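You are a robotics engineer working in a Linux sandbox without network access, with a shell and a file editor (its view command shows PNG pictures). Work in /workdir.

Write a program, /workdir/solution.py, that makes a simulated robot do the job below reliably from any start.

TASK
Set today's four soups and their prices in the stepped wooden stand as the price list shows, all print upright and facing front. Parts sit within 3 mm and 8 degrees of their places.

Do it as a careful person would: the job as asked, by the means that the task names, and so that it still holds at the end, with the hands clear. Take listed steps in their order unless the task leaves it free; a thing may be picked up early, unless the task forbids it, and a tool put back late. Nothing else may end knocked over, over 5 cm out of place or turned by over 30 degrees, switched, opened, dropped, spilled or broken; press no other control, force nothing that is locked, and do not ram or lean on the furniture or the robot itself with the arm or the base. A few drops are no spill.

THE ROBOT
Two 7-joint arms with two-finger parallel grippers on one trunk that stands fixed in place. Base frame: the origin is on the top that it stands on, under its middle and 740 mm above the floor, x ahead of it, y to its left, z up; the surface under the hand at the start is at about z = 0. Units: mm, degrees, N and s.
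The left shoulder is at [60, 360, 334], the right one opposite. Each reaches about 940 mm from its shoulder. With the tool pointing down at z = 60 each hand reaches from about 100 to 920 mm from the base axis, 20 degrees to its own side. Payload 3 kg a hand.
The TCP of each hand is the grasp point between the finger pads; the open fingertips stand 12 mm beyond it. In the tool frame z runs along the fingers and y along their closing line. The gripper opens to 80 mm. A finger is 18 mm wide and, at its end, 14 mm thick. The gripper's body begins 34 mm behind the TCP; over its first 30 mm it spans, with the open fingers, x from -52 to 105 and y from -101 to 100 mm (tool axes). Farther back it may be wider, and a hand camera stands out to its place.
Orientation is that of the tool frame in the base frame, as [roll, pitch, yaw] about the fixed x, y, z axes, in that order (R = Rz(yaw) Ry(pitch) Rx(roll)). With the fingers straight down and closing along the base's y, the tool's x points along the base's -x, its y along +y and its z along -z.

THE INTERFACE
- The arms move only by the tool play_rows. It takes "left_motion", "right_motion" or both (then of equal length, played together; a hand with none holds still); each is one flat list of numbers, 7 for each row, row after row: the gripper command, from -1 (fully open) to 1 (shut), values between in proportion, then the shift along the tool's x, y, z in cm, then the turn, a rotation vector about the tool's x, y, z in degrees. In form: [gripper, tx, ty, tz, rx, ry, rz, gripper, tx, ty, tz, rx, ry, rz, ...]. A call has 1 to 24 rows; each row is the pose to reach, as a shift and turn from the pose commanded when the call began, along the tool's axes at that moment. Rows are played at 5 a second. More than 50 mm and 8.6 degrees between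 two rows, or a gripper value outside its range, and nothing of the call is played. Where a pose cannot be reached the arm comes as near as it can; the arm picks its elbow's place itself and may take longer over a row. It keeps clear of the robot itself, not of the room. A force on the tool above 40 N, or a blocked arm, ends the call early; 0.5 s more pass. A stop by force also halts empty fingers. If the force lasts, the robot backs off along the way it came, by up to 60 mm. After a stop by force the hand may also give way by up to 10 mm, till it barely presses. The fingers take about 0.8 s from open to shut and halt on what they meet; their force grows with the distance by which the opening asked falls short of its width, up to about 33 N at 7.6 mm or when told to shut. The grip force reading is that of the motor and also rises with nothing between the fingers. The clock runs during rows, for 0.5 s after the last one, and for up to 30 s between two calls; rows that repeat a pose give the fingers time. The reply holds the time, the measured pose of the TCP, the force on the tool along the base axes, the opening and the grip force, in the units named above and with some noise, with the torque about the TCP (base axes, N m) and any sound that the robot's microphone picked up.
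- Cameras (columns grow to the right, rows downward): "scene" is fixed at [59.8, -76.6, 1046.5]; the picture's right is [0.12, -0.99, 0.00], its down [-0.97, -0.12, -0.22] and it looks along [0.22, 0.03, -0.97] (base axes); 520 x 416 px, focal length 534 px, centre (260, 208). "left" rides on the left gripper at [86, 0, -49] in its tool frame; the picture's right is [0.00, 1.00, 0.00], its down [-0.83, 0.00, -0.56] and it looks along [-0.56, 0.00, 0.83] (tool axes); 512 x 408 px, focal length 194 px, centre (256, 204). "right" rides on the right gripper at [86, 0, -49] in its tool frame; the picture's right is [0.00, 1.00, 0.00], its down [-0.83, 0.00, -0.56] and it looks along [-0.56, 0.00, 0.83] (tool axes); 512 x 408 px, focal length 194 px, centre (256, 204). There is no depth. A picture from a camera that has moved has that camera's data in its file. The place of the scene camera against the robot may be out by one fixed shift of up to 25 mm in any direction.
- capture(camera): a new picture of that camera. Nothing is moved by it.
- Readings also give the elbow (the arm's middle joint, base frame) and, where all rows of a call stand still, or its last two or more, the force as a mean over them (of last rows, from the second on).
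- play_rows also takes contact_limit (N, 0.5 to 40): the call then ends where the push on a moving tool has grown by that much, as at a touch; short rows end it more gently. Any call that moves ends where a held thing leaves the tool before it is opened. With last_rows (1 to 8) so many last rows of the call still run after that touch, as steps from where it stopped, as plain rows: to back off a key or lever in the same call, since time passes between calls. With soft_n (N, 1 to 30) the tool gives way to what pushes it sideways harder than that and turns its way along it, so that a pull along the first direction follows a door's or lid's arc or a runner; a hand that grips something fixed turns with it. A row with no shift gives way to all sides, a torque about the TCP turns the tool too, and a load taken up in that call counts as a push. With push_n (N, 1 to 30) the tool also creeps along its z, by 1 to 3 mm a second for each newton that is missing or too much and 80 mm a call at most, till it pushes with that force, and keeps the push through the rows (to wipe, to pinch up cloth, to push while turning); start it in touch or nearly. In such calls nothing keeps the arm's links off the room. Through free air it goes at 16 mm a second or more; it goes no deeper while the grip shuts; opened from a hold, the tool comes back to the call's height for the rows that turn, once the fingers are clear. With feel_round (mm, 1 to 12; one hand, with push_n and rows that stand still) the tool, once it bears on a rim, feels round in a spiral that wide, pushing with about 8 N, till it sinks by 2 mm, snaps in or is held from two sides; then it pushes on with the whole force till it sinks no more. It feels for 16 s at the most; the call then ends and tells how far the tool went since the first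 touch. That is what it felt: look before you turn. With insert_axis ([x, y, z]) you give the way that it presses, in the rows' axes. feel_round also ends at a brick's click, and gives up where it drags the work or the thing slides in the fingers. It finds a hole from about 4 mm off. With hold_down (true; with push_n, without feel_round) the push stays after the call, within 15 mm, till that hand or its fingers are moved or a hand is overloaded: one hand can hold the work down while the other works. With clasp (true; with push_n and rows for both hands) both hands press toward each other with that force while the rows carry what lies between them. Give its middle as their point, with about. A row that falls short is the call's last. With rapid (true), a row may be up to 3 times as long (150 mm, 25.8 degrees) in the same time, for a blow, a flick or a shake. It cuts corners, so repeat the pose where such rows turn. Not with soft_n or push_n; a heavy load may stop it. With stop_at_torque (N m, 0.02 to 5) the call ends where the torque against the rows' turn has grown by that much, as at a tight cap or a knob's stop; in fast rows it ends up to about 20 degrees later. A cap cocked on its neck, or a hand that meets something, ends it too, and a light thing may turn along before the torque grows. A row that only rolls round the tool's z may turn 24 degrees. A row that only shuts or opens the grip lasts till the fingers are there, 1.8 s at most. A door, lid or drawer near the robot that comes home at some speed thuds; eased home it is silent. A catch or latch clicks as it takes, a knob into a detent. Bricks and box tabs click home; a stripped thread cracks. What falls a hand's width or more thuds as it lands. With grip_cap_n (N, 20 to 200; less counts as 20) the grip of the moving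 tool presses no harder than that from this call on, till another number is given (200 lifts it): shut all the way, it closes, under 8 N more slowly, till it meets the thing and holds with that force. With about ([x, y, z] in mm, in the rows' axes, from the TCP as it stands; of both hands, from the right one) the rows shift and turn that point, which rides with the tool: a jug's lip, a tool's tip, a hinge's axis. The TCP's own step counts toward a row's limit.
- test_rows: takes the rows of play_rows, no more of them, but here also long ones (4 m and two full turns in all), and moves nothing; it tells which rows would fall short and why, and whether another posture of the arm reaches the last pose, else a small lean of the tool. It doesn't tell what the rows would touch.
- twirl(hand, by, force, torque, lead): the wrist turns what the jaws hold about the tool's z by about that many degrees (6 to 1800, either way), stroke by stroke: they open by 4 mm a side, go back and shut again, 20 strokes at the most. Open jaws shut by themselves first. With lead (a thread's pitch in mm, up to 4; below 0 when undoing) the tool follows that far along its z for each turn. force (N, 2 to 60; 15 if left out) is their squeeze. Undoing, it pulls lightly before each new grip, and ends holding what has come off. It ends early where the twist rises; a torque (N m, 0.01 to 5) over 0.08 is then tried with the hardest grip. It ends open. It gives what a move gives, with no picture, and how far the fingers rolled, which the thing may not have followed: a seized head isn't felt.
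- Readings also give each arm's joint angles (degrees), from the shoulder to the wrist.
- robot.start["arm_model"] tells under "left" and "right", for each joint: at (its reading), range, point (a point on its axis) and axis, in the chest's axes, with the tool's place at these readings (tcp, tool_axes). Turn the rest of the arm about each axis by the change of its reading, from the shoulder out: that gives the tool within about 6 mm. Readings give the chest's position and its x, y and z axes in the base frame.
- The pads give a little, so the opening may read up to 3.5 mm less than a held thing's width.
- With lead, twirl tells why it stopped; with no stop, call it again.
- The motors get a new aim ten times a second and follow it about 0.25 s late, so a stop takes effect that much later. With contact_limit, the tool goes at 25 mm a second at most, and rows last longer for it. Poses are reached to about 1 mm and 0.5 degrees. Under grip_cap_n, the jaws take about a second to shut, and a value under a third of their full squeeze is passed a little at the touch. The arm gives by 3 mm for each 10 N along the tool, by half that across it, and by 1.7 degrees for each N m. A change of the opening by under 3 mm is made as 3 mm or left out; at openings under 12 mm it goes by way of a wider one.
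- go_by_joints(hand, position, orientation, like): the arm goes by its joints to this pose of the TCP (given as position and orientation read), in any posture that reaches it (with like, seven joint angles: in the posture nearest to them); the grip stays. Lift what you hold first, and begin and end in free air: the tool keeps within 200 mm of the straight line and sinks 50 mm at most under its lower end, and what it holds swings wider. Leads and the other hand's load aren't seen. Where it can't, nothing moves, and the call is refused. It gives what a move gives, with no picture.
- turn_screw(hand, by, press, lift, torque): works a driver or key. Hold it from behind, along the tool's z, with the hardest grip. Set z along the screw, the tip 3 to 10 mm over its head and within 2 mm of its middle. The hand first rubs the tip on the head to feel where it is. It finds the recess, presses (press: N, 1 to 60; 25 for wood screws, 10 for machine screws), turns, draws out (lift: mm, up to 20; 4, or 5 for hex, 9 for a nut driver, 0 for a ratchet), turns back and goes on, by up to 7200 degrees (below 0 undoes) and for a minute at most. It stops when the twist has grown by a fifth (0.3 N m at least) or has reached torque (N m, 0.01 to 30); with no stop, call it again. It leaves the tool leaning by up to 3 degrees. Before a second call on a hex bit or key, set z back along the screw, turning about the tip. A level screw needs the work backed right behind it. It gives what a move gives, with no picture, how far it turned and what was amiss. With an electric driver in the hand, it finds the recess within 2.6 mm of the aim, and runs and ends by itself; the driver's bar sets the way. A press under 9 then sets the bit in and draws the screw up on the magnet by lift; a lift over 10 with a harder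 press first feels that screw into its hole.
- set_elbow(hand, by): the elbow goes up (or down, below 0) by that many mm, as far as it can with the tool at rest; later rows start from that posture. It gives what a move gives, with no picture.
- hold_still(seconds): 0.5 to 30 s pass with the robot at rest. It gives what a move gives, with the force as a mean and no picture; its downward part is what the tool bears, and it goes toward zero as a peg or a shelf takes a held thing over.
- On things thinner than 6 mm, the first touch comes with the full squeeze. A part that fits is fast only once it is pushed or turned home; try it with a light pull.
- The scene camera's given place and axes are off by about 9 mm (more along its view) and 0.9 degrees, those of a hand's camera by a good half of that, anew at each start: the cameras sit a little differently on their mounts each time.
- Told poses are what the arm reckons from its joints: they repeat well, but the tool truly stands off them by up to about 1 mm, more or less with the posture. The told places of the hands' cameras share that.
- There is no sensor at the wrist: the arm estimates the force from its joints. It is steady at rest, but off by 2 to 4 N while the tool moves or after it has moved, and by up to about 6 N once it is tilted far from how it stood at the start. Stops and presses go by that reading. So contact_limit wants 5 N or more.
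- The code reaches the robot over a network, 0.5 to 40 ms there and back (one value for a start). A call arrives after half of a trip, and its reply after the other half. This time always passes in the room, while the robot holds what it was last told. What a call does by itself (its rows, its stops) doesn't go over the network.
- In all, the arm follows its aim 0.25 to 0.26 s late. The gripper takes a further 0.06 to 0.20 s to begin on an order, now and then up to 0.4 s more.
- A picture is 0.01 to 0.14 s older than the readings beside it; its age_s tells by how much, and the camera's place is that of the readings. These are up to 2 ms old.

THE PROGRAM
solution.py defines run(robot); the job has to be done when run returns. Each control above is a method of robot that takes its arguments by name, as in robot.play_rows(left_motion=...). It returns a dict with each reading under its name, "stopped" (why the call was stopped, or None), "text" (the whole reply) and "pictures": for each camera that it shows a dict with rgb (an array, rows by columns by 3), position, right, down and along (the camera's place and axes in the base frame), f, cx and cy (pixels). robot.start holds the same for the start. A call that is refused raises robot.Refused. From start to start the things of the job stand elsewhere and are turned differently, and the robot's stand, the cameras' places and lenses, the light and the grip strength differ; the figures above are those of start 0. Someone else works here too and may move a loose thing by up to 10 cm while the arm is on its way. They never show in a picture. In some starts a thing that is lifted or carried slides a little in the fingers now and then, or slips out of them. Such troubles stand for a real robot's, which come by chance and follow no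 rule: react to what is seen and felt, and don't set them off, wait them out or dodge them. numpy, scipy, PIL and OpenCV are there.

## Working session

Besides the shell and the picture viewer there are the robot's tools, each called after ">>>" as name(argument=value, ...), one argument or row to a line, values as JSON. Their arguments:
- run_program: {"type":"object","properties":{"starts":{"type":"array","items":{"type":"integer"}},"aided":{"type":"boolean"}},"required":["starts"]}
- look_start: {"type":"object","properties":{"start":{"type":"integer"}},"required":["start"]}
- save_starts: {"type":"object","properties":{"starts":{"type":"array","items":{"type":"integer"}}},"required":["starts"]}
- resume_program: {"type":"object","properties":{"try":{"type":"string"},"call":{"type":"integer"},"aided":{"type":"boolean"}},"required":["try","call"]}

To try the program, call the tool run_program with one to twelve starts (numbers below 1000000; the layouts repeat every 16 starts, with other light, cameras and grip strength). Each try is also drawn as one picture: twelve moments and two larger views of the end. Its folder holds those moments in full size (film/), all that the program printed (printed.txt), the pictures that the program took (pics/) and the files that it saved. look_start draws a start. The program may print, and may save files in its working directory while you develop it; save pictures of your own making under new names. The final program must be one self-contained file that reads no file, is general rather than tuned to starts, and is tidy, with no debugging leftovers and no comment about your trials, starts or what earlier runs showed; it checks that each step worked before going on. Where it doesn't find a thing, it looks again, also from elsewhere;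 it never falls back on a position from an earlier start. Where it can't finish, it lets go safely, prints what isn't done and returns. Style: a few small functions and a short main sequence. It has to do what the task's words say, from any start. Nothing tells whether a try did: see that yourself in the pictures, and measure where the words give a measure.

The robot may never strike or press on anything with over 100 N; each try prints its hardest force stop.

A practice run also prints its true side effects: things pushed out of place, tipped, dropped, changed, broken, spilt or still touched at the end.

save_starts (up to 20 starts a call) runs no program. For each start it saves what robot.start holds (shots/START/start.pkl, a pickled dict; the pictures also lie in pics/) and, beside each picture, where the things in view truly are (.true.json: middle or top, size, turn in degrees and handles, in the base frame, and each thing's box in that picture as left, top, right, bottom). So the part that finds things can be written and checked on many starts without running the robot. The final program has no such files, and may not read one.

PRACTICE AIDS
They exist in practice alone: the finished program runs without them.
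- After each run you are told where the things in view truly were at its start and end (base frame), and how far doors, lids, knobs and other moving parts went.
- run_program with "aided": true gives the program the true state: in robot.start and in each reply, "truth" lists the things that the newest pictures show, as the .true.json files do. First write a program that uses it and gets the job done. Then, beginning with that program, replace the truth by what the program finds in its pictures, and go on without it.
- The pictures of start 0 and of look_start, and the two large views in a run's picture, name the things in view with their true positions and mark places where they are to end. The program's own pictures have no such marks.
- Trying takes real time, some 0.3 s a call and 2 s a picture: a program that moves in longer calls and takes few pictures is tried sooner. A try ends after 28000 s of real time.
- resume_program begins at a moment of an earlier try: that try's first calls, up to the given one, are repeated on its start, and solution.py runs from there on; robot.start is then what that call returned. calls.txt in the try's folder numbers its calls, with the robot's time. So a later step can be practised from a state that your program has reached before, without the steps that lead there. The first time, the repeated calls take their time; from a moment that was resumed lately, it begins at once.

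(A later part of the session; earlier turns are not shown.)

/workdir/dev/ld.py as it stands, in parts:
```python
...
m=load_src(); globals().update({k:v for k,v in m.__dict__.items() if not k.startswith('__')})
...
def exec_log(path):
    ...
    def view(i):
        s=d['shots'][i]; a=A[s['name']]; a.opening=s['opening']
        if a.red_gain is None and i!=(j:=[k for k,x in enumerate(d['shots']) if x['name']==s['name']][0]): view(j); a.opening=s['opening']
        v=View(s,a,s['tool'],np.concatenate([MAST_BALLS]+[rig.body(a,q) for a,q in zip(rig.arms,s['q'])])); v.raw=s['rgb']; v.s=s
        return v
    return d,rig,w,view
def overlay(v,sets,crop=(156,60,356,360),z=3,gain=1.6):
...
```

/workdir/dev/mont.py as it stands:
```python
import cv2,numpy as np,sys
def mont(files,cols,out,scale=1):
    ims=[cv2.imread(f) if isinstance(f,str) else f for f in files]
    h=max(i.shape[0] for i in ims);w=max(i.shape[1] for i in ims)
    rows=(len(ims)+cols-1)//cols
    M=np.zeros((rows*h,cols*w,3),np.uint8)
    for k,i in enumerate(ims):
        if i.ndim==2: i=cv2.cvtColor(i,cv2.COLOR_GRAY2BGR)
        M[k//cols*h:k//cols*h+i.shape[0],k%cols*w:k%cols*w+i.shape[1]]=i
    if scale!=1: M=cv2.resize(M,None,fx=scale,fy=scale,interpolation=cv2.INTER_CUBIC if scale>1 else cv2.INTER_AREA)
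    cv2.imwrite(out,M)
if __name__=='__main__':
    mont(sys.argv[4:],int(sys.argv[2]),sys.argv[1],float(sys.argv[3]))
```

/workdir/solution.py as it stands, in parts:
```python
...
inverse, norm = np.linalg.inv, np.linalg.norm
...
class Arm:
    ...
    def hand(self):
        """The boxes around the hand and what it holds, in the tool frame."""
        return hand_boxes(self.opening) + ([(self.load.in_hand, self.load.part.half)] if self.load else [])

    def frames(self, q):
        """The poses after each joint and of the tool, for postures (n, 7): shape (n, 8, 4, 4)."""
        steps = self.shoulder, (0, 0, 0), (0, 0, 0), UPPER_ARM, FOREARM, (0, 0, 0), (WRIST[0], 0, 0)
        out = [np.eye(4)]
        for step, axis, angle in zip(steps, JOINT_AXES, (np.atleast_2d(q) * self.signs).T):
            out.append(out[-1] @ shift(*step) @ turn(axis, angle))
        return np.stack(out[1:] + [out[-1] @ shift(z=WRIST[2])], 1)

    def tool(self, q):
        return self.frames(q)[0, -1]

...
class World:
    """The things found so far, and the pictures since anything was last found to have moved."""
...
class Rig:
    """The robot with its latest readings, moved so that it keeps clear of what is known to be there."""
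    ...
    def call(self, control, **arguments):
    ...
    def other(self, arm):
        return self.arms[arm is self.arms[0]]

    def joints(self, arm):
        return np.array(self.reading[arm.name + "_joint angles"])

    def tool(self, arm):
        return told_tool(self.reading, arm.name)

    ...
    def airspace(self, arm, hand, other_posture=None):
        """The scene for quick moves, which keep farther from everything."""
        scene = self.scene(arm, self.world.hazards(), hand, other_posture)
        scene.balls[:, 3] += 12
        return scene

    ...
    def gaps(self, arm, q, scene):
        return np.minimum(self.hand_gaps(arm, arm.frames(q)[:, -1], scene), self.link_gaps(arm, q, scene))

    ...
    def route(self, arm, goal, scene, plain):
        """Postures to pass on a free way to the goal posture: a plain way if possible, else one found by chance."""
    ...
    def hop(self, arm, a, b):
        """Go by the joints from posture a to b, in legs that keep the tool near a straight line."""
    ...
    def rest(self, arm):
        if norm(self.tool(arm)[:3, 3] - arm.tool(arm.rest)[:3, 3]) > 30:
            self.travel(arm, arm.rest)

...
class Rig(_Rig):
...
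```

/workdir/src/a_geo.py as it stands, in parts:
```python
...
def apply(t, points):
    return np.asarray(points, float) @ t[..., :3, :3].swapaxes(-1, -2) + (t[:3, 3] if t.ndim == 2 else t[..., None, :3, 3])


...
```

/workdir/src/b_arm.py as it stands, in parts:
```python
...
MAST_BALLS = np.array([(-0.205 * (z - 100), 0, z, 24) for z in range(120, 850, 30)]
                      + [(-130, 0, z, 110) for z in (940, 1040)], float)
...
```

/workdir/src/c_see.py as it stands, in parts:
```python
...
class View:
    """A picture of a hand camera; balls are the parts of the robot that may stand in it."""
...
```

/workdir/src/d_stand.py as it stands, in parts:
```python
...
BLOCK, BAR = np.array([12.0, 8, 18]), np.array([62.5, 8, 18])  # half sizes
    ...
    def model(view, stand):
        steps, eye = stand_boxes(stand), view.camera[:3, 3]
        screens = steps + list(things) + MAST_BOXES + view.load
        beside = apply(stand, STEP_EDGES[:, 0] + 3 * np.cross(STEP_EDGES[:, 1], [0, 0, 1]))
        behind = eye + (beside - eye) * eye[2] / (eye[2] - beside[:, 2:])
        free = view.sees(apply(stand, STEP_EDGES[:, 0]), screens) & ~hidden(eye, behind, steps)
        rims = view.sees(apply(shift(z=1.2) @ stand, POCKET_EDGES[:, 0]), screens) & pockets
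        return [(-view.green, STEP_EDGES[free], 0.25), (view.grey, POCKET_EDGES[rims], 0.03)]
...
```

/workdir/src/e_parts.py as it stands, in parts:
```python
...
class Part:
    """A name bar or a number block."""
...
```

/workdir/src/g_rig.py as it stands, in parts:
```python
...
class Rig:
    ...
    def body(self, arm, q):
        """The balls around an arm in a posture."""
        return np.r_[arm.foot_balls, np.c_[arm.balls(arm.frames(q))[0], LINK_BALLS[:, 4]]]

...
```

```bash
cd /workdir/runs; cat 018_start5/notes.txt | cut -c1-260; echo; cat 018_start4/notes.txt | cut -c1-260
```

```text
 177  21 !!NoWay go_by_joints was refused: it found no way there; nothing moved [234.0, -359.0, 975.0] [611.0, -39.0, 689.0] ['look', 'travel', 'hop', 'hop', 'call']
 179  21 !!NoWay go_by_joints was refused: it found no way there; nothing moved [234.0, -359.0, 975.0] [399.0, -201.0, 504.0] ['read_parts', 'look', 'travel', 'hop', 'call']
 181  21 !!NoWay go_by_joints was refused: it found no way there; nothing moved [234.0, -359.0, 975.0] [555.0, -120.0, 487.0] ['read_parts', 'look', 'travel', 'hop', 'call']
 182  21 !!NoWay go_by_joints was refused: it found no way there; nothing moved [233.0, -360.0, 975.0] [434.0, -315.0, 336.0] ['read_parts', 'look', 'travel', 'hop', 'call']
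 183  21 !!NoWay go_by_joints was refused: it found no way there; nothing moved [233.0, -359.0, 975.0] [226.0, -345.0, 433.0] ['read_parts', 'look', 'travel', 'hop', 'call']
 183  21 !!NoWay go_by_joints was refused: it found no way there; nothing moved [233.0, -359.0, 975.0] [226.0, -345.0, 433.0] ['read_parts', 'look', 'travel', 'hop', 'call']
 269  29 !!NoWay no free way for the left arm [232.0, -360.0, 975.0] [232.0, 360.0, 975.0] ['survey', 'read_parts', 'look', 'travel', 'route']
 269  29 !!NoWay no free way for the left arm [232.0, -360.0, 975.0] [232.0, 360.0, 975.0] ['survey', 'read_parts', 'look', 'travel', 'route']
 289  30 !!NoWay go_by_joints was refused: it found no way there; nothing moved [233.0, -360.0, 975.0] [569.0, -73.0, 704.0] ['look', 'travel', 'hop', 'hop', 'call']
 292  30 !!NoWay go_by_joints was refused: it found no way there; nothing moved [233.0, -360.0, 975.0] [484.0, -270.0, 248.0] ['read_parts', 'look', 'travel', 'hop', 'call']
 293  30 !!NoWay go_by_joints was refused: it found no way there; nothing moved [233.0, -360.0, 975.0] [436.0, -263.0, 319.0] ['read_parts', 'look', 'travel', 'hop', 'call']
 294  30 !!NoWay go_by_joints was refused: it found no way there; nothing moved [232.0, -359.0, 975.0] [366.0, -238.0, 421.0] ['read_parts', 'look', 'travel', 'hop', 'call']
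 295  30 !!NoWay go_by_joints was refused: it found no way there; nothing moved [233.0, -359.0, 975.0] [238.0, -147.0, 478.0] ['read_parts', 'look', 'travel', 'hop', 'call']
 312  31 !!NoWay go_by_joints was refused: it found no way there; nothing moved [233.0, -360.0, 975.0] [572.0, -70.0, 703.0] ['look', 'travel', 'hop', 'hop', 'call']
 314  31 !!NoWay go_by_joints was refused: it found no way there; nothing moved [233.0, -360.0, 975.0] [472.0, 76.0, 579.0] ['read_parts', 'look', 'travel', 'hop', 'call']
 316  31 !!NoWay go_by_joints was refused: it found no way there; nothing moved [233.0, -360.0, 975.0] [286.0, -245.0, 360.0] ['read_parts', 'look', 'travel', 'hop', 'call']
 317  31 !!NoWay go_by_joints was refused: it found no way there; nothing moved [233.0, -360.0, 975.0] [335.0, -307.0, 208.0] ['read_parts', 'look', 'travel', 'hop', 'call']
 318  31 !!NoWay go_by_joints was refused: it found no way there; nothing moved [233.0, -360.0, 975.0] [319.0, -309.0, 254.0] ['read_parts', 'look', 'travel', 'hop', 'call']
 339  32 !!NoWay go_by_joints was refused: it found no way there; nothing moved [232.0, -360.0, 976.0] [572.0, -69.0, 704.0] ['look', 'travel', 'hop', 'hop', 'call']
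 340  32 !!NoWay go_by_joints was refused: it found no way there; nothing moved [233.0, -360.0, 976.0] [494.0, -199.0, 495.0] ['read_parts', 'look', 'travel', 'hop', 'call']
 341  32 !!NoWay go_by_joints was refused: it found no way there; nothing moved [232.0, -360.0, 976.0] [311.0, -247.0, 396.0] ['read_parts', 'look', 'travel', 'hop', 'call']
 343  32 !!NoWay go_by_joints was refused: it found no way there; nothing moved [232.0, -360.0, 976.0] [190.0, -189.0, 532.0] ['read_parts', 'look', 'travel', 'hop', 'call']
 345  32 !!NoWay go_by_joints was refused: it found no way there; nothing moved [232.0, -360.0, 975.0] [351.0, -154.0, 579.0] ['read_parts', 'look', 'travel', 'hop', 'call']
 345  32 !!NoWay go_by_joints was refused: it found no way there; nothing moved [232.0, -360.0, 975.0] [351.0, -154.0, 579.0] ['read_parts', 'look', 'travel', 'hop', 'call']
 348  32 !!NoWay go_by_joints was refused: it found no way there; nothing moved [233.0, -360.0, 975.0] [318.0, -92.0, 547.0] ['read_parts', 'look', 'travel', 'hop', 'call']
 350  32 !!NoWay go_by_joints was refused: it found no way there; nothing moved [232.0, -360.0, 975.0] [302.0, -160.0, 199.0] ['read_parts', 'look', 'travel', 'hop', 'call']
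 352  32 !!NoWay go_by_joints was refused: it found no way there; nothing moved [233.0, -359.0, 975.0] [388.0, -17.0, 477.0] ['read_parts', 'look', 'travel', 'hop', 'call']
 353  32 !!NoWay go_by_joints was refused: it found no way there; nothing moved [232.0, -360.0, 975.0] [341.0, -97.0, 393.0] ['read_parts', 'look', 'travel', 'hop', 'call']
 371  33 !!NoWay go_by_joints was refused: it found no way there; nothing moved [234.0, -360.0, 975.0] [573.0, -71.0, 701.0] ['look', 'travel', 'hop', 'hop', 'call']
 373  33 !!NoWay go_by_joints was refused: it found no way there; nothing moved [233.0, -360.0, 975.0] [368.0, -232.0, 409.0] ['read_parts', 'look', 'travel', 'hop', 'call']
 374  33 !!NoWay go_by_joints was refused: it found no way there; nothing moved [233.0, -360.0, 975.0] [291.0, -228.0, 537.0] ['read_parts', 'look', 'travel', 'hop', 'call']
 375  33 !!NoWay go_by_joints was refused: it found no way there; nothing moved [234.0, -360.0, 975.0] [402.0, -283.0, 533.0] ['read_parts', 'look', 'travel', 'hop', 'call']
 376  33 !!NoWay go_by_joints was refused: it found no way there; nothing moved [234.0, -360.0, 975.0] [494.0, -194.0, 346.0] ['read_parts', 'look', 'travel', 'hop', 'call']
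 376  33 !!NoWay go_by_joints was refused: it found no way there; nothing moved [234.0, -360.0, 975.0] [494.0, -194.0, 346.0] ['read_parts', 'look', 'travel', 'hop', 'call']
 379  33 !!NoWay go_by_joints was refused: it found no way there; nothing moved [233.0, -360.0, 975.0] [306.0, -91.0, 473.0] ['read_parts', 'look', 'travel', 'hop', 'call']
 380  33 !!NoWay go_by_joints was refused: it found no way there; nothing moved [233.0, -360.0, 975.0] [385.0, -62.0, 474.0] ['read_parts', 'look', 'travel', 'hop', 'call']
 382  33 !!NoWay go_by_joints was refused: it found no way there; nothing moved [233.0, -360.0, 975.0] [358.0, -183.0, 187.0] ['read_parts', 'look', 'travel', 'hop', 'call']
 385  33 !!NoWay go_by_joints was refused: it found no way there; nothing moved [233.0, -360.0, 975.0] [300.0, -71.0, 480.0] ['read_parts', 'look', 'travel', 'hop', 'call']
 385  33 !!NoWay go_by_joints was refused: it found no way there; nothing moved [233.0, -360.0, 975.0] [300.0, -71.0, 480.0] ['read_parts', 'look', 'travel', 'hop', 'call']
 401  33 !!NoWay go_by_joints was refused: it found no way there; nothing moved [233.0, -360.0, 975.0] [259.0, -185.0, 478.0] ['read_parts', 'look', 'travel', 'hop', 'call']
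 402  33 !!NoWay go_by_joints was refused: it found no way there; nothing moved [233.0, -360.0, 975.0] [303.0, -240.0, 298.0] ['read_parts', 'look', 'travel', 'hop', 'call']
 403  33 !!NoWay go_by_joints was refused: it found no way there; nothing moved [233.0, -359.0, 975.0] [325.0, -177.0, 370.0] ['read_parts', 'look', 'travel', 'hop', 'call']
 405  33 !!NoWay go_by_joints was refused: it found no way there; nothing moved [233.0, -359.0, 975.0] [283.0, -136.0, 524.0] ['read_parts', 'look', 'travel', 'hop', 'call']
 405  33 !!NoWay go_by_joints was refused: it found no way there; nothing moved [233.0, -359.0, 975.0] [283.0, -136.0, 524.0] ['read_parts', 'look', 'travel', 'hop', 'call']
 407  33 !!NoWay go_by_joints was refused: it found no way there; nothing moved [233.0, -360.0, 975.0] [340.0, -119.0, 419.0] ['read_parts', 'look', 'travel', 'hop', 'call']
 408  33 !!NoWay go_by_joints was refused: it found no way there; nothing moved [233.0, -360.0, 975.0] [287.0, -56.0, 398.0] ['read_parts', 'look', 'travel', 'hop', 'call']
 410  33 !!NoWay go_by_joints was refused: it found no way there; nothing moved [233.0, -360.0, 975.0] [241.0, -109.0, 523.0] ['read_parts', 'look', 'travel', 'hop', 'call']
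 411  33 !!NoWay go_by_joints was refused: it found no way there; nothing moved [233.0, -360.0, 975.0] [294.0, -84.0, 482.0] ['read_parts', 'look', 'travel', 'hop', 'call']
 411  33 survey parts 21 matched 17 of 18 clutter 38 unread 0 lying cpu 82
 411  33 == (0, 0) left [263.5, 209.8] 181.72 0.98
 445  34 take 1.0 [0.1, 0.1, -0.0]
 454  34 !!NoWay go_by_joints was refused: it found no way there; nothing moved [233.0, -360.0, 975.0] [274.0, 231.0, 154.0] ['__enter__', 'visit', 'travel', 'hop', 'call']
 454  34 !!NoWay go_by_joints was refused: it found no way there; nothing moved [233.0, -360.0, 975.0] [274.0, 231.0, 154.0] ['__enter__', 'visit', 'travel', 'hop', 'call']
 454  34 !!NoWay go_by_joints was refused: it found no way there; nothing moved [233.0, -360.0, 975.0] [274.0, 231.0, 154.0] ['__enter__', 'visit', 'travel', 'hop', 'call']
 454  34 !!NoWay go_by_joints was refused: it found no way there; nothing moved [233.0, -360.0, 975.0] [274.0, 231.0, 154.0] ['__enter__', 'visit', 'travel', 'hop', 'call']
 454  34 !!NoWay go_by_joints was refused: it found no way there; nothing moved [233.0, -360.0, 975.0] [274.0, 231.0, 154.0] ['__enter__', 'visit', 'travel', 'hop', 'call']
 462  35 held 0.9 [-0.2, -0.0, -0.9, 0.0, 0.7, -0.1]
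 471  35 set [0.1, 0.7, 0.1]
 478  36 stands 0.37 [-3.5, -5.7, -0.0, -0.0, -0.0, 2.3]
 478  36 !!Trouble a part did not stay where it was set down [233.0, -360.0, 975.0] [313.0, 329.0, 153.0] ['run', 'run', 'free_hands', 'set_down']
 574  46 !!NoWay go_by_joints was refused: it found no way there; nothing moved [232.0, -359.0, 975.0] [573.0, 225.0, 231.0] ['read_parts', 'look', 'travel', 'hop', 'call']
 576  46 !!NoWay go_by_joints was refused: it found no way there; nothing moved [232.0, -359.0, 975.0] [425.0, 36.0, 500.0] ['read_parts', 'look', 'travel', 'hop', 'call']
 577  46 !!NoWay go_by_joints was refused: it found no way there; nothing moved [232.0, -359.0, 975.0] [387.0, 40.0, 472.0] ['read_parts', 'look', 'travel', 'hop', 'call']
 579  46 !!NoWay go_by_joints was refused: it found no way there; nothing moved [232.0, -360.0, 975.0] [260.0, -161.0, 380.0] ['read_parts', 'look', 'travel', 'hop', 'call']
 580  46 !!NoWay go_by_joints was refused: it found no way there; nothing moved [232.0, -359.0, 975.0] [308.0, -185.0, 522.0] ['read_parts', 'look', 'travel', 'hop', 'call']
 590  47 !!NoWay go_by_joints was refused: it found no way there; nothing moved [232.0, -360.0, 975.0] [509.0, 9.0, 168.0] ['look', 'travel', 'hop', 'hop', 'call']
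 591  47 !!NoWay go_by_joints was refused: it found no way there; nothing moved [232.0, -359.0, 975.0] [489.0, 4.0, 212.0] ['read_parts', 'look', 'travel', 'hop', 'call']
 593  47 !!NoWay go_by_joints was refused: it found no way there; nothing moved [232.0, -359.0, 975.0] [506.0, -28.0, 267.0] ['read_parts', 'look', 'travel', 'hop', 'call']
 595  47 !!NoWay go_by_joints was refused: it found no way there; nothing moved [232.0, -359.0, 975.0] [209.0, -237.0, 482.0] ['read_parts', 'look', 'travel', 'hop', 'call']
 597  47 !!NoWay go_by_joints was refused: it found no way there; nothing moved [232.0, -359.0, 975.0] [341.0, -293.0, 288.0] ['read_parts', 'look', 'travel', 'hop', 'call']
 597  47 !!NoWay go_by_joints was refused: it found no way there; nothing moved [232.0, -359.0, 975.0] [341.0, -293.0, 288.0] ['read_parts', 'look', 'travel', 'hop', 'call']
 599  47 !!NoWay go_by_joints was refused: it found no way there; nothing moved [232.0, -359.0, 975.0] [305.0, -90.0, 508.0] ['read_parts', 'look', 'travel', 'hop', 'call']
 600  47 !!NoWay go_by_joints was refused: it found no way there; nothing moved [232.0, -359.0, 975.0] [328.0, -57.0, 495.0] ['read_parts', 'look', 'travel', 'hop', 'call']
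 602  47 !!NoWay go_by_joints was refused: it found no way there; nothing moved [232.0, -359.0, 975.0] [472.0, 12.0, 375.0] ['read_parts', 'look', 'travel', 'hop', 'call']
 603  47 !!NoWay go_by_joints was refused: it found no way there; nothing moved [232.0, -360.0, 975.0] [328.0, -192.0, 238.0] ['read_parts', 'look', 'travel', 'hop', 'call']
 624  48 !!NoWay go_by_joints was refused: it found no way there; nothing moved [232.0, -360.0, 975.0] [572.0, -70.0, 704.0] ['look', 'travel', 'hop', 'hop', 'call']
 625  48 !!NoWay go_by_joints was refused: it found no way there; nothing moved [231.0, -361.0, 975.0] [429.0, -302.0, 497.0] ['read_parts', 'look', 'travel', 'hop', 'call']
 627  48 !!NoWay go_by_joints was refused: it found no way there; nothing moved [232.0, -360.0, 975.0] [263.0, -228.0, 468.0] ['read_parts', 'look', 'travel', 'hop', 'call']
 628  48 !!NoWay go_by_joints was refused: it found no way there; nothing moved [232.0, -360.0, 975.0] [256.0, -142.0, 577.0] ['read_parts', 'look', 'travel', 'hop', 'call']
 629  48 !!NoWay go_by_joints was refused: it found no way there; nothing moved [232.0, -360.0, 975.0] [241.0, -143.0, 702.0] ['read_parts', 'look', 'travel', 'hop', 'call']
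 629  48 !!NoWay go_by_joints was refused: it found no way there; nothing moved [232.0, -360.0, 975.0] [241.0, -143.0, 702.0] ['read_parts', 'look', 'travel', 'hop', 'call']
 630  48 !!NoWay go_by_joints was refused: it found no way there; nothing moved [232.0, -360.0, 975.0] [297.0, -133.0, 547.0] ['read_parts', 'look', 'travel', 'hop', 'call']
 632  48 !!NoWay go_by_joints was refused: it found no way there; nothing moved [232.0, -360.0, 975.0] [418.0, -175.0, 478.0] ['read_parts', 'look', 'travel', 'hop', 'call']
 633  48 !!NoWay go_by_joints was refused: it found no way there; nothing moved [232.0, -360.0, 975.0] [345.0, -186.0, 224.0] ['read_parts', 'look', 'travel', 'hop', 'call']
 635  48 !!NoWay go_by_joints was refused: it found no way there; nothing moved [232.0, -360.0, 975.0] [355.0, -118.0, 474.0] ['read_parts', 'look', 'travel', 'hop', 'call']
 639  49 !!NoWay go_by_joints was refused: it found no way there; nothing moved [232.0, -360.0, 975.0] [367.0, -470.0, 116.0] ['read_parts', 'look', 'travel', 'hop', 'call']
 643  49 !!NoWay go_by_joints was refused: it found no way there; nothing moved [232.0, -360.0, 975.0] [290.0, -201.0, 455.0] ['read_parts', 'look', 'travel', 'hop', 'call']
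 645  49 !!NoWay go_by_joints was refused: it found no way there; nothing moved [232.0, -360.0, 975.0] [334.0, -427.0, 379.0] ['read_parts', 'look', 'travel', 'hop', 'call']
 647  49 !!NoWay go_by_joints was refused: it found no way there; nothing moved [232.0, -360.0, 975.0] [307.0, -281.0, 461.0] ['read_parts', 'look', 'travel', 'hop', 'call']
 648  49 !!NoWay go_by_joints was refused: it found no way there; nothing moved [232.0, -360.0, 975.0] [338.0, -287.0, 192.0] ['read_parts', 'look', 'travel', 'hop', 'call']
 648  49 !!NoWay go_by_joints was refused: it found no way there; nothing moved [232.0, -360.0, 975.0] [338.0, -287.0, 192.0] ['read_parts', 'look', 'travel', 'hop', 'call']
 650  49 !!NoWay go_by_joints was refused: it found no way there; nothing moved [232.0, -360.0, 975.0] [398.0, -64.0, 438.0] ['read_parts', 'look', 'travel', 'hop', 'call']
< truncated lines 94-146 >
..._joints was refused: it found no way there; nothing moved [233.0, -360.0, 975.0] [258.0, -337.0, 366.0] ['read_parts', 'look', 'travel', 'hop', 'call']
1135  82 !!NoWay go_by_joints was refused: it found no way there; nothing moved [233.0, -360.0, 975.0] [379.0, -273.0, 325.0] ['read_parts', 'look', 'travel', 'hop', 'call']
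1136  82 !!NoWay go_by_joints was refused: it found no way there; nothing moved [233.0, -360.0, 975.0] [329.0, -189.0, 399.0] ['read_parts', 'look', 'travel', 'hop', 'call']
1136  82 !!NoWay go_by_joints was refused: it found no way there; nothing moved [233.0, -360.0, 975.0] [329.0, -189.0, 399.0] ['read_parts', 'look', 'travel', 'hop', 'call']
1138  82 !!NoWay go_by_joints was refused: it found no way there; nothing moved [233.0, -360.0, 975.0] [326.0, -127.0, 357.0] ['read_parts', 'look', 'travel', 'hop', 'call']
1139  82 !!NoWay go_by_joints was refused: it found no way there; nothing moved [233.0, -360.0, 975.0] [257.0, -182.0, 399.0] ['read_parts', 'look', 'travel', 'hop', 'call']
1141  82 !!NoWay go_by_joints was refused: it found no way there; nothing moved [233.0, -360.0, 975.0] [296.0, -98.0, 497.0] ['read_parts', 'look', 'travel', 'hop', 'call']
1143  82 !!NoWay go_by_joints was refused: it found no way there; nothing moved [233.0, -360.0, 974.0] [259.0, -137.0, 431.0] ['read_parts', 'look', 'travel', 'hop', 'call']
1143  82 !!NoWay no free way for the left arm [233.0, -360.0, 974.0] [259.0, -137.0, 431.0] ['survey', 'read_parts', 'look', 'travel', 'route']
1157  83 !!NoWay go_by_joints was refused: it found no way there; nothing moved [233.0, -360.0, 974.0] [468.0, -19.0, 197.0] ['look', 'travel', 'hop', 'hop', 'call']
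1159  83 !!NoWay go_by_joints was refused: it found no way there; nothing moved [233.0, -360.0, 974.0] [325.0, -281.0, 392.0] ['read_parts', 'look', 'travel', 'hop', 'call']
1161  83 !!NoWay go_by_joints was refused: it found no way there; nothing moved [233.0, -360.0, 974.0] [314.0, -217.0, 549.0] ['read_parts', 'look', 'travel', 'hop', 'call']
1163  83 !!NoWay go_by_joints was refused: it found no way there; nothing moved [233.0, -360.0, 974.0] [427.0, -303.0, 480.0] ['read_parts', 'look', 'travel', 'hop', 'call']
1164  83 !!NoWay go_by_joints was refused: it found no way there; nothing moved [233.0, -360.0, 974.0] [413.0, -312.0, 338.0] ['read_parts', 'look', 'travel', 'hop', 'call']
1164  83 !!NoWay go_by_joints was refused: it found no way there; nothing moved [233.0, -360.0, 974.0] [413.0, -312.0, 338.0] ['read_parts', 'look', 'travel', 'hop', 'call']
1166  83 !!NoWay go_by_joints was refused: it found no way there; nothing moved [233.0, -360.0, 974.0] [352.0, -217.0, 240.0] ['read_parts', 'look', 'travel', 'hop', 'call']
1167  83 !!NoWay go_by_joints was refused: it found no way there; nothing moved [233.0, -360.0, 974.0] [370.0, -209.0, 324.0] ['read_parts', 'look', 'travel', 'hop', 'call']
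1169  83 !!NoWay go_by_joints was refused: it found no way there; nothing moved [233.0, -360.0, 974.0] [250.0, -149.0, 545.0] ['read_parts', 'look', 'travel', 'hop', 'call']
1170  83 !!NoWay go_by_joints was refused: it found no way there; nothing moved [233.0, -360.0, 974.0] [311.0, -131.0, 461.0] ['read_parts', 'look', 'travel', 'hop', 'call']
1170  83 !!NoWay no free way for the left arm [233.0, -360.0, 974.0] [311.0, -131.0, 461.0] ['survey', 'read_parts', 'look', 'travel', 'route']
1170  83 survey parts 21 matched 17 of 18 clutter 40 unread 0 lying cpu 298
1170  83 == (0, 0) right [248.9, 352.5] 278.76 0.98
1208  84 take 0.98 [0.7, -0.1, -0.0]
1213  84 !!NoWay the right arm cannot go down here [283.0, 372.0, 58.0] [233.0, 360.0, 975.0] ['run', 'fill_stand', 'advance', 'take', 'lower']
1288  93 !!NoWay go_by_joints was refused: it found no way there; nothing moved [232.0, -360.0, 975.0] [549.0, 198.0, 175.0] ['read_parts', 'look', 'travel', 'hop', 'call']
1290  93 !!NoWay go_by_joints was refused: it found no way there; nothing moved [232.0, -360.0, 975.0] [383.0, 12.0, 531.0] ['read_parts', 'look', 'travel', 'hop', 'call']
1291  93 !!NoWay go_by_joints was refused: it found no way there; nothing moved [232.0, -360.0, 975.0] [388.0, 81.0, 645.0] ['read_parts', 'look', 'travel', 'hop', 'call']
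1293  93 !!NoWay go_by_joints was refused: it found no way there; nothing moved [232.0, -360.0, 975.0] [555.0, 181.0, 583.0] ['read_parts', 'look', 'travel', 'hop', 'call']
1296  93 !!NoWay go_by_joints was refused: it found no way there; nothing moved [232.0, -360.0, 975.0] [531.0, -119.0, 410.0] ['look', 'travel', 'hop', 'hop', 'call']
1296  93 !!NoWay go_by_joints was refused: it found no way there; nothing moved [232.0, -360.0, 975.0] [531.0, -119.0, 410.0] ['read_parts', 'look', 'travel', 'hop', 'call']
1299  93 !!NoWay go_by_joints was refused: it found no way there; nothing moved [232.0, -360.0, 975.0] [292.0, -99.0, 433.0] ['read_parts', 'look', 'travel', 'hop', 'call']
1301  93 !!NoWay go_by_joints was refused: it found no way there; nothing moved [232.0, -360.0, 975.0] [386.0, -30.0, 492.0] ['read_parts', 'look', 'travel', 'hop', 'call']
1302  93 !!NoWay go_by_joints was refused: it found no way there; nothing moved [232.0, -360.0, 975.0] [380.0, -61.0, 394.0] ['read_parts', 'look', 'travel', 'hop', 'call']
1303  93 !!NoWay go_by_joints was refused: it found no way there; nothing moved [232.0, -360.0, 975.0] [309.0, -83.0, 461.0] ['read_parts', 'look', 'travel', 'hop', 'call']
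1303  93 survey parts 21 matched 17 of 18 clutter 38 unread 0 lying cpu 348
1303  93 == (0, 0) right [248.6, 352.4] 283.96 0.98
1335  94 take 0.98 [0.6, -0.7, -0.2]
1343  94 !!Trouble the hand met something on its way down [255.0, 353.0, 48.0] [232.0, 360.0, 975.0] ['run', 'fill_stand', 'advance', 'take', 'lower']
1449 104 !!NoWay go_by_joints was refused: it found no way there; nothing moved [233.0, -360.0, 975.0] [527.0, -97.0, 367.0] ['look', 'travel', 'hop', 'hop', 'call']
1450 104 !!NoWay go_by_joints was refused: it found no way there; nothing moved [233.0, -359.0, 975.0] [546.0, 74.0, 583.0] ['read_parts', 'look', 'travel', 'hop', 'call']
1453 104 !!NoWay go_by_joints was refused: it found no way there; nothing moved [233.0, -360.0, 975.0] [293.0, -263.0, 257.0] ['read_parts', 'look', 'travel', 'hop', 'call']
1455 104 !!NoWay go_by_joints was refused: it found no way there; nothing moved [233.0, -360.0, 975.0] [238.0, -175.0, 492.0] ['read_parts', 'look', 'travel', 'hop', 'call']
1456 104 !!NoWay go_by_joints was refused: it found no way there; nothing moved [233.0, -360.0, 975.0] [236.0, -214.0, 472.0] ['read_parts', 'look', 'travel', 'hop', 'call']
1456 104 !!NoWay go_by_joints was refused: it found no way there; nothing moved [233.0, -360.0, 975.0] [236.0, -214.0, 472.0] ['read_parts', 'look', 'travel', 'hop', 'call']
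1459 104 !!NoWay go_by_joints was refused: it found no way there; nothing moved [233.0, -360.0, 975.0] [376.0, -229.0, 381.0] ['read_parts', 'look', 'travel', 'hop', 'call']
1459 104 !!NoWay go_by_joints was refused: it found no way there; nothing moved [233.0, -360.0, 975.0] [262.0, -199.0, 405.0] ['read_parts', 'look', 'travel', 'hop', 'call']
1461 104 !!NoWay go_by_joints was refused: it found no way there; nothing moved [233.0, -360.0, 975.0] [337.0, -72.0, 537.0] ['read_parts', 'look', 'travel', 'hop', 'call']
1463 104 !!NoWay go_by_joints was refused: it found no way there; nothing moved [233.0, -360.0, 975.0] [245.0, -144.0, 491.0] ['read_parts', 'look', 'travel', 'hop', 'call']
1463 104 !!NoWay no free way for the left arm [233.0, -360.0, 975.0] [245.0, -144.0, 491.0] ['survey', 'read_parts', 'look', 'travel', 'route']
1463 104 survey parts 21 matched 17 of 18 clutter 38 unread 0 lying cpu 399
1463 104 == (0, 0) right [235.2, 354.5] 286.5 0.97
1495 105 take 0.96 [0.6, -0.0, -0.0]
1499 105 !!NoWay the right arm cannot go down here [270.0, 374.0, 58.0] [232.0, 359.0, 975.0] ['run', 'fill_stand', 'advance', 'take', 'lower']

 324  36 !!NoWay go_by_joints was refused: it found no way there; nothing moved [233.0, -360.0, 975.0] [234.0, -89.0, 147.0] ['read_parts', 'look', 'travel', 'hop', 'call']
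 327  36 !!NoWay go_by_joints was refused: it found no way there; nothing moved [233.0, -360.0, 975.0] [361.0, -39.0, 275.0] ['read_parts', 'look', 'travel', 'hop', 'call']
 329  36 !!NoWay go_by_joints was refused: it found no way there; nothing moved [233.0, -360.0, 975.0] [338.0, -89.0, 286.0] ['read_parts', 'look', 'travel', 'hop', 'call']
 331  36 !!NoWay go_by_joints was refused: it found no way there; nothing moved [233.0, -360.0, 975.0] [326.0, -86.0, 413.0] ['read_parts', 'look', 'travel', 'hop', 'call']
 332  36 !!NoWay go_by_joints was refused: it found no way there; nothing moved [233.0, -360.0, 975.0] [390.0, -72.0, 528.0] ['read_parts', 'look', 'travel', 'hop', 'call']
 332  36 !!NoWay go_by_joints was refused: it found no way there; nothing moved [233.0, -360.0, 975.0] [390.0, -72.0, 528.0] ['read_parts', 'look', 'travel', 'hop', 'call']
 334  36 !!NoWay go_by_joints was refused: it found no way there; nothing moved [233.0, -360.0, 975.0] [481.0, 0.0, 531.0] ['read_parts', 'look', 'travel', 'hop', 'call']
 337  36 !!NoWay go_by_joints was refused: it found no way there; nothing moved [233.0, -360.0, 975.0] [500.0, -118.0, 465.0] ['read_parts', 'look', 'travel', 'hop', 'call']
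 339  36 !!NoWay go_by_joints was refused: it found no way there; nothing moved [233.0, -360.0, 975.0] [406.0, -178.0, 435.0] ['read_parts', 'look', 'travel', 'hop', 'call']
 340  36 !!NoWay go_by_joints was refused: it found no way there; nothing moved [233.0, -359.0, 975.0] [242.0, -141.0, 516.0] ['read_parts', 'look', 'travel', 'hop', 'call']
 394  39 !!NoWay go_by_joints was refused: it found no way there; nothing moved [232.0, -360.0, 976.0] [475.0, -58.0, 649.0] ['look', 'travel', 'hop', 'hop', 'call']
 396  39 !!NoWay go_by_joints was refused: it found no way there; nothing moved [232.0, -360.0, 976.0] [242.0, -69.0, 586.0] ['read_parts', 'look', 'travel', 'hop', 'call']
 397  39 !!NoWay go_by_joints was refused: it found no way there; nothing moved [232.0, -360.0, 976.0] [317.0, -44.0, 542.0] ['read_parts', 'look', 'travel', 'hop', 'call']
 398  39 !!NoWay go_by_joints was refused: it found no way there; nothing moved [232.0, -360.0, 976.0] [207.0, -165.0, 474.0] ['read_parts', 'look', 'travel', 'hop', 'call']
 399  39 !!NoWay go_by_joints was refused: it found no way there; nothing moved [232.0, -360.0, 976.0] [304.0, -126.0, 386.0] ['read_parts', 'look', 'travel', 'hop', 'call']
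 421  41 !!NoWay go_by_joints was refused: it found no way there; nothing moved [233.0, -360.0, 976.0] [476.0, -56.0, 650.0] ['look', 'travel', 'hop', 'hop', 'call']
 422  41 !!NoWay go_by_joints was refused: it found no way there; nothing moved [233.0, -360.0, 976.0] [467.0, -21.0, 654.0] ['read_parts', 'look', 'travel', 'hop', 'call']
 424  41 !!NoWay go_by_joints was refused: it found no way there; nothing moved [233.0, -360.0, 976.0] [215.0, -163.0, 436.0] ['read_parts', 'look', 'travel', 'hop', 'call']
 426  41 !!NoWay go_by_joints was refused: it found no way there; nothing moved [233.0, -360.0, 976.0] [325.0, -158.0, 468.0] ['read_parts', 'look', 'travel', 'hop', 'call']
 428  41 !!NoWay go_by_joints was refused: it found no way there; nothing moved [233.0, -360.0, 976.0] [240.0, -101.0, 549.0] ['read_parts', 'look', 'travel', 'hop', 'call']
 446  42 !!NoWay go_by_joints was refused: it found no way there; nothing moved [232.0, -360.0, 975.0] [476.0, -57.0, 651.0] ['look', 'travel', 'hop', 'hop', 'call']
 448  42 !!NoWay go_by_joints was refused: it found no way there; nothing moved [232.0, -360.0, 975.0] [232.0, -110.0, 574.0] ['read_parts', 'look', 'travel', 'hop', 'call']
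 449  42 !!NoWay go_by_joints was refused: it found no way there; nothing moved [232.0, -360.0, 975.0] [210.0, -106.0, 569.0] ['read_parts', 'look', 'travel', 'hop', 'call']
 450  42 !!NoWay go_by_joints was refused: it found no way there; nothing moved [232.0, -360.0, 975.0] [195.0, -106.0, 558.0] ['read_parts', 'look', 'travel', 'hop', 'call']
 451  42 !!NoWay go_by_joints was refused: it found no way there; nothing moved [232.0, -360.0, 975.0] [190.0, -96.0, 557.0] ['read_parts', 'look', 'travel', 'hop', 'call']
 470  43 !!NoWay go_by_joints was refused: it found no way there; nothing moved [232.0, -360.0, 975.0] [477.0, -57.0, 651.0] ['look', 'travel', 'hop', 'hop', 'call']
 471  43 !!NoWay go_by_joints was refused: it found no way there; nothing moved [232.0, -360.0, 975.0] [344.0, -57.0, 546.0] ['read_parts', 'look', 'travel', 'hop', 'call']
 474  43 !!NoWay go_by_joints was refused: it found no way there; nothing moved [232.0, -360.0, 975.0] [370.0, -223.0, 349.0] ['read_parts', 'look', 'travel', 'hop', 'call']
 476  43 !!NoWay go_by_joints was refused: it found no way there; nothing moved [232.0, -360.0, 975.0] [216.0, -174.0, 405.0] ['read_parts', 'look', 'travel', 'hop', 'call']
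 477  43 !!NoWay go_by_joints was refused: it found no way there; nothing moved [233.0, -360.0, 975.0] [305.0, -146.0, 571.0] ['read_parts', 'look', 'travel', 'hop', 'call']
 496  44 !!NoWay go_by_joints was refused: it found no way there; nothing moved [232.0, -359.0, 975.0] [479.0, -53.0, 651.0] ['look', 'travel', 'hop', 'hop', 'call']
 498  44 !!NoWay go_by_joints was refused: it found no way there; nothing moved [232.0, -359.0, 975.0] [397.0, -7.0, 607.0] ['read_parts', 'look', 'travel', 'hop', 'call']
 500  44 !!NoWay go_by_joints was refused: it found no way there; nothing moved [232.0, -359.0, 975.0] [229.0, -147.0, 490.0] ['read_parts', 'look', 'travel', 'hop', 'call']
 501  44 !!NoWay go_by_joints was refused: it found no way there; nothing moved [232.0, -359.0, 975.0] [258.0, -190.0, 515.0] ['read_parts', 'look', 'travel', 'hop', 'call']
 503  44 !!NoWay go_by_joints was refused: it found no way there; nothing moved [232.0, -359.0, 975.0] [262.0, -243.0, 454.0] ['read_parts', 'look', 'travel', 'hop', 'call']
 525  46 survey parts 20 matched 16 of 18 clutter 39 unread 0 lying cpu 124
 525  46 == (0, 2) right [452.0, -510.3] 34.73 1.0
 567  47 take 1.0 [0.4, 0.2, -2.2]
 581  48 held 0.83 [1.8, -0.0, -0.3, 0.0, -1.5, 0.0]
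 588  49 insert 0.92 [-0.1, -0.4, 0.0] [0.4, 0.1, 7.2, -0.1, 0.1, -0.1]
 591  49 felt [2.9, -0.0, -1.1, 0.0, -0.9, 0.2] stopped in row 4 (right hand): it sank and bears again, or is held from two side
 596  50 seated 0.8 [-0.0, 0.2, -0.1, -0.0, 1.5, -0.3]
 596  50 relay right [540.7, -310.6, 18.0] [460.0, -455.0, 18.0] 151.54 9.97
 602  51 take 1.0 [0.2, 0.0, 1.6]
 616  52 held 0.89 [-0.0, 1.8, -0.2, -1.7, 0.0, -0.0]
 622  52 set [0.4, -0.6, 0.3]
 627  53 stands 0.86 [0.3, 0.4, -0.0, -0.0, 0.0, 0.1]
 627  53 == (0, 3) right [459.8, -454.5] 34.88 1.0
 632  54 take 1.0 [-0.4, -0.4, 0.8]
 645  55 held 0.91 [1.8, 0.1, -0.7, 0.0, -1.6, -0.0]
 652  56 insert 0.97 [-0.0, 0.3, -0.1] [0.3, 0.4, 7.9, 0.2, -0.1, 0.1]
```

```bash
cd /workdir/dev; python - <<'E'
p='ld.py'; s=open(p).read()
s=s.replace("""        v=View(s,a,s['tool'],np.concatenate([MAST_BALLS]+[rig.body(a,q) for a,q in zip(rig.arms,s['q'])])); v.raw=s['rgb']; v.s=s
""","""        L=s['load']; a.load=L and m.SimpleNamespace(part=Part(BAR if L[0] else BLOCK,s['tool']@L[1]),in_hand=L[1],across=L[2] if len(L)>2 else 1,width=L[3] if len(L)>2 else 16)
        v=View(s,a,s['tool'],np.concatenate([MAST_BALLS]+[rig.body(a,q) for a,q in zip(rig.arms,s['q'])])); v.raw=s['rgb']; v.s=s; v.held=a.load; a.load=None
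""")
open(p,'w').write(s)
E
cat > t38.py <<'E'
from ld import *
d,rig,w,view=exec_log('../runs/018_start4')
ims=[]
for i in (47,48,51):
    v=view(i); p=v.held.part
    E=p.model([])(v,p.pose)
    ims.append(overlay(v,[(apply(p.pose,E[0][1][:,0]),(0,0,255)),(apply(p.pose,E[1][1][:,0]),(0,255,0))],(206,200,316,340),4,2.0))
d,rig,w,view=exec_log('../runs/018_start5')
v=view(35); ims.append(cv2.resize(v.raw[...,::-1],None,fx=.85,fy=.85))
mont(ims,4,'a.png')
E
python t38.py
```

```text
(no output)
```

View /workdir/dev/a.png

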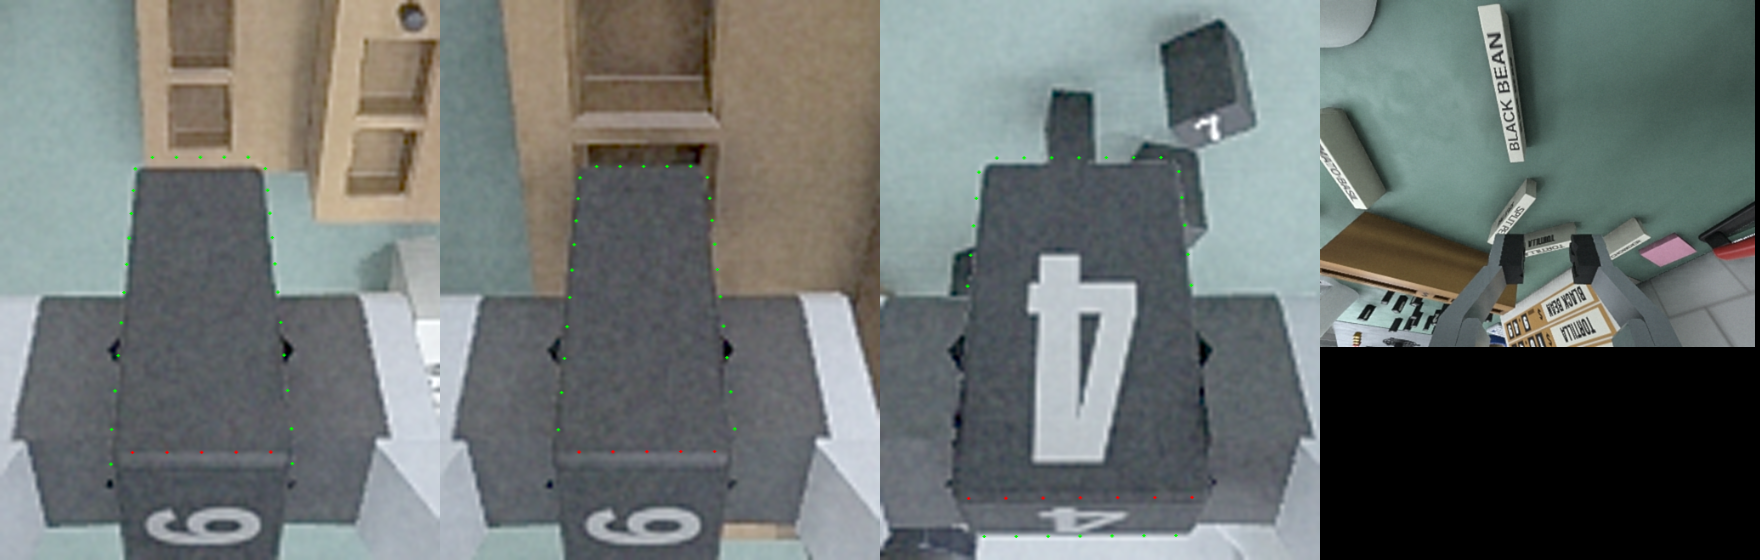

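```bash
cd /workdir; cat > dev/hook_ref.py <<'E'

import pickle
def run(robot):
    rig=Rig(robot,World()); w=rig.world
    rows = [float(value) for k in range(1, 5) for value in (-1, 2 * k, 0, -4 * k, 0, 0, 0)]
    rig.call("play_rows", left_motion=rows, right_motion=rows)
    for a in rig.arms: rig.rest(a)
    rnd=np.random.default_rng(1); D=[]
    for arm in rig.arms[::-1]:
        rig.rest(rig.other(arm)); sc=rig.airspace(arm,arm.hand()); s=np.sign(arm.shoulder[1])
        T=arm.lookout_tools; ok=np.flatnonzero((T[:,1,3]*s<50)&(T[:,2,3]>300)); rnd.shuffle(ok); n=0
        for i in ok:
            q=arm.lookouts[i]
            if rig.gaps(arm,q,sc)[0]<14: continue
            try: way=rig.route(arm,q,rig.airspace(arm,arm.hand(),rig.joints(rig.other(arm))),True)
            except NoWay: continue
            if len(way)>1: continue
            a=rig.joints(arm); t=arm.tool(q); pl=arm.frames(np.linspace(a,q,9))[:,-1,:3,3]
            if norm(pl-np.linspace(pl[0],pl[-1],9),axis=1).max()>140 or pl[:,2].min()<pl[::8,2].min()-35: continue
            try:
                rig.hop(arm,a,q); D.append((arm.name,a,q,True,rig.joints(arm)))
            except NoWay as e: D.append((arm.name,a,q,False,str(e)))
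            n+=1
            if n>=(130 if s>0 else 70): break
    pickle.dump((dict(robot.start),D),open('ref.pkl','wb')); print(sum(d[3] for d in D),len(D))
E
cat src/*.py dev/hook_ref.py > solution.py
```

```text
(no output)
```

>>> run_program(
  starts=[5],
  aided=true,
)

```text
start 5: the program ran to its end; ended at 699 s after 206 calls; force stops 0; side effects: none; picture: runs/019_start5/film.png
truly, at the start (base frame, mm): price stand middle [279.0, -43.0, 44.0], turned -2.0 degrees; clam chowder name bar middle [529.0, 233.0, 18.0], turned 89.0 degrees; number one block middle [459.0, -478.0, 18.0], turned 108.0 degrees; number two block middle [358.0, -351.0, 18.0], turned -143.0 degrees; number nine block middle [308.0, -412.0, 18.0], turned -92.0 degrees; number nine block middle [364.0, -288.0, 18.0], turned 14.0 degrees; number eight block middle [484.0, -231.0, 18.0], turned 17.0 degrees; number four block middle [276.0, -212.0, 18.0], turned -117.0 degrees; number nine block middle [242.0, -295.0, 18.0], turned 120.0 degrees; tortilla name bar middle [415.0, 173.0, 18.0], turned -125.0 degrees; number one block middle [165.0, -429.0, 18.0], turned 145.0 degrees; number zero block middle [294.0, -470.0, 18.0], turned 66.0 degrees; number four block middle [209.0, -241.0, 18.0], turned 92.0 degrees; number nine block middle [386.0, -470.0, 18.0], turned 59.0 degrees; black bean name bar middle [263.0, 210.0, 18.0], turned -118.0 degrees; number nine block middle [256.0, -516.0, 18.0], turned 53.0 degrees
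truly, at the end (base frame, mm): price stand middle [279.0, -43.0, 44.0], turned -2.0 degrees; clam chowder name bar middle [529.0, 233.0, 18.0], turned 89.0 degrees; number one block middle [459.0, -478.0, 18.0], turned 108.0 degrees; number two block middle [358.0, -351.0, 18.0], turned -143.0 degrees; number nine block middle [308.0, -412.0, 18.0], turned -92.0 degrees; number nine block middle [364.0, -288.0, 18.0], turned 14.0 degrees; number eight block middle [484.0, -231.0, 18.0], turned 17.0 degrees; number four block middle [276.0, -212.0, 18.0], turned -117.0 degrees; number nine block middle [242.0, -295.0, 18.0], turned 120.0 degrees; tortilla name bar middle [415.0, 173.0, 18.0], turned -125.0 degrees; number one block middle [165.0, -429.0, 18.0], turned 145.0 degrees; number zero block middle [294.0, -470.0, 18.0], turned 66.0 degrees; number four block middle [209.0, -241.0, 18.0], turned 92.0 degrees; number nine block middle [386.0, -470.0, 18.0], turned 59.0 degrees; number nine block middle [256.0, -516.0, 18.0], turned 53.0 degrees; number four block middle [371.0, -221.0, 18.0], turned 13.0 degrees
198 200
```

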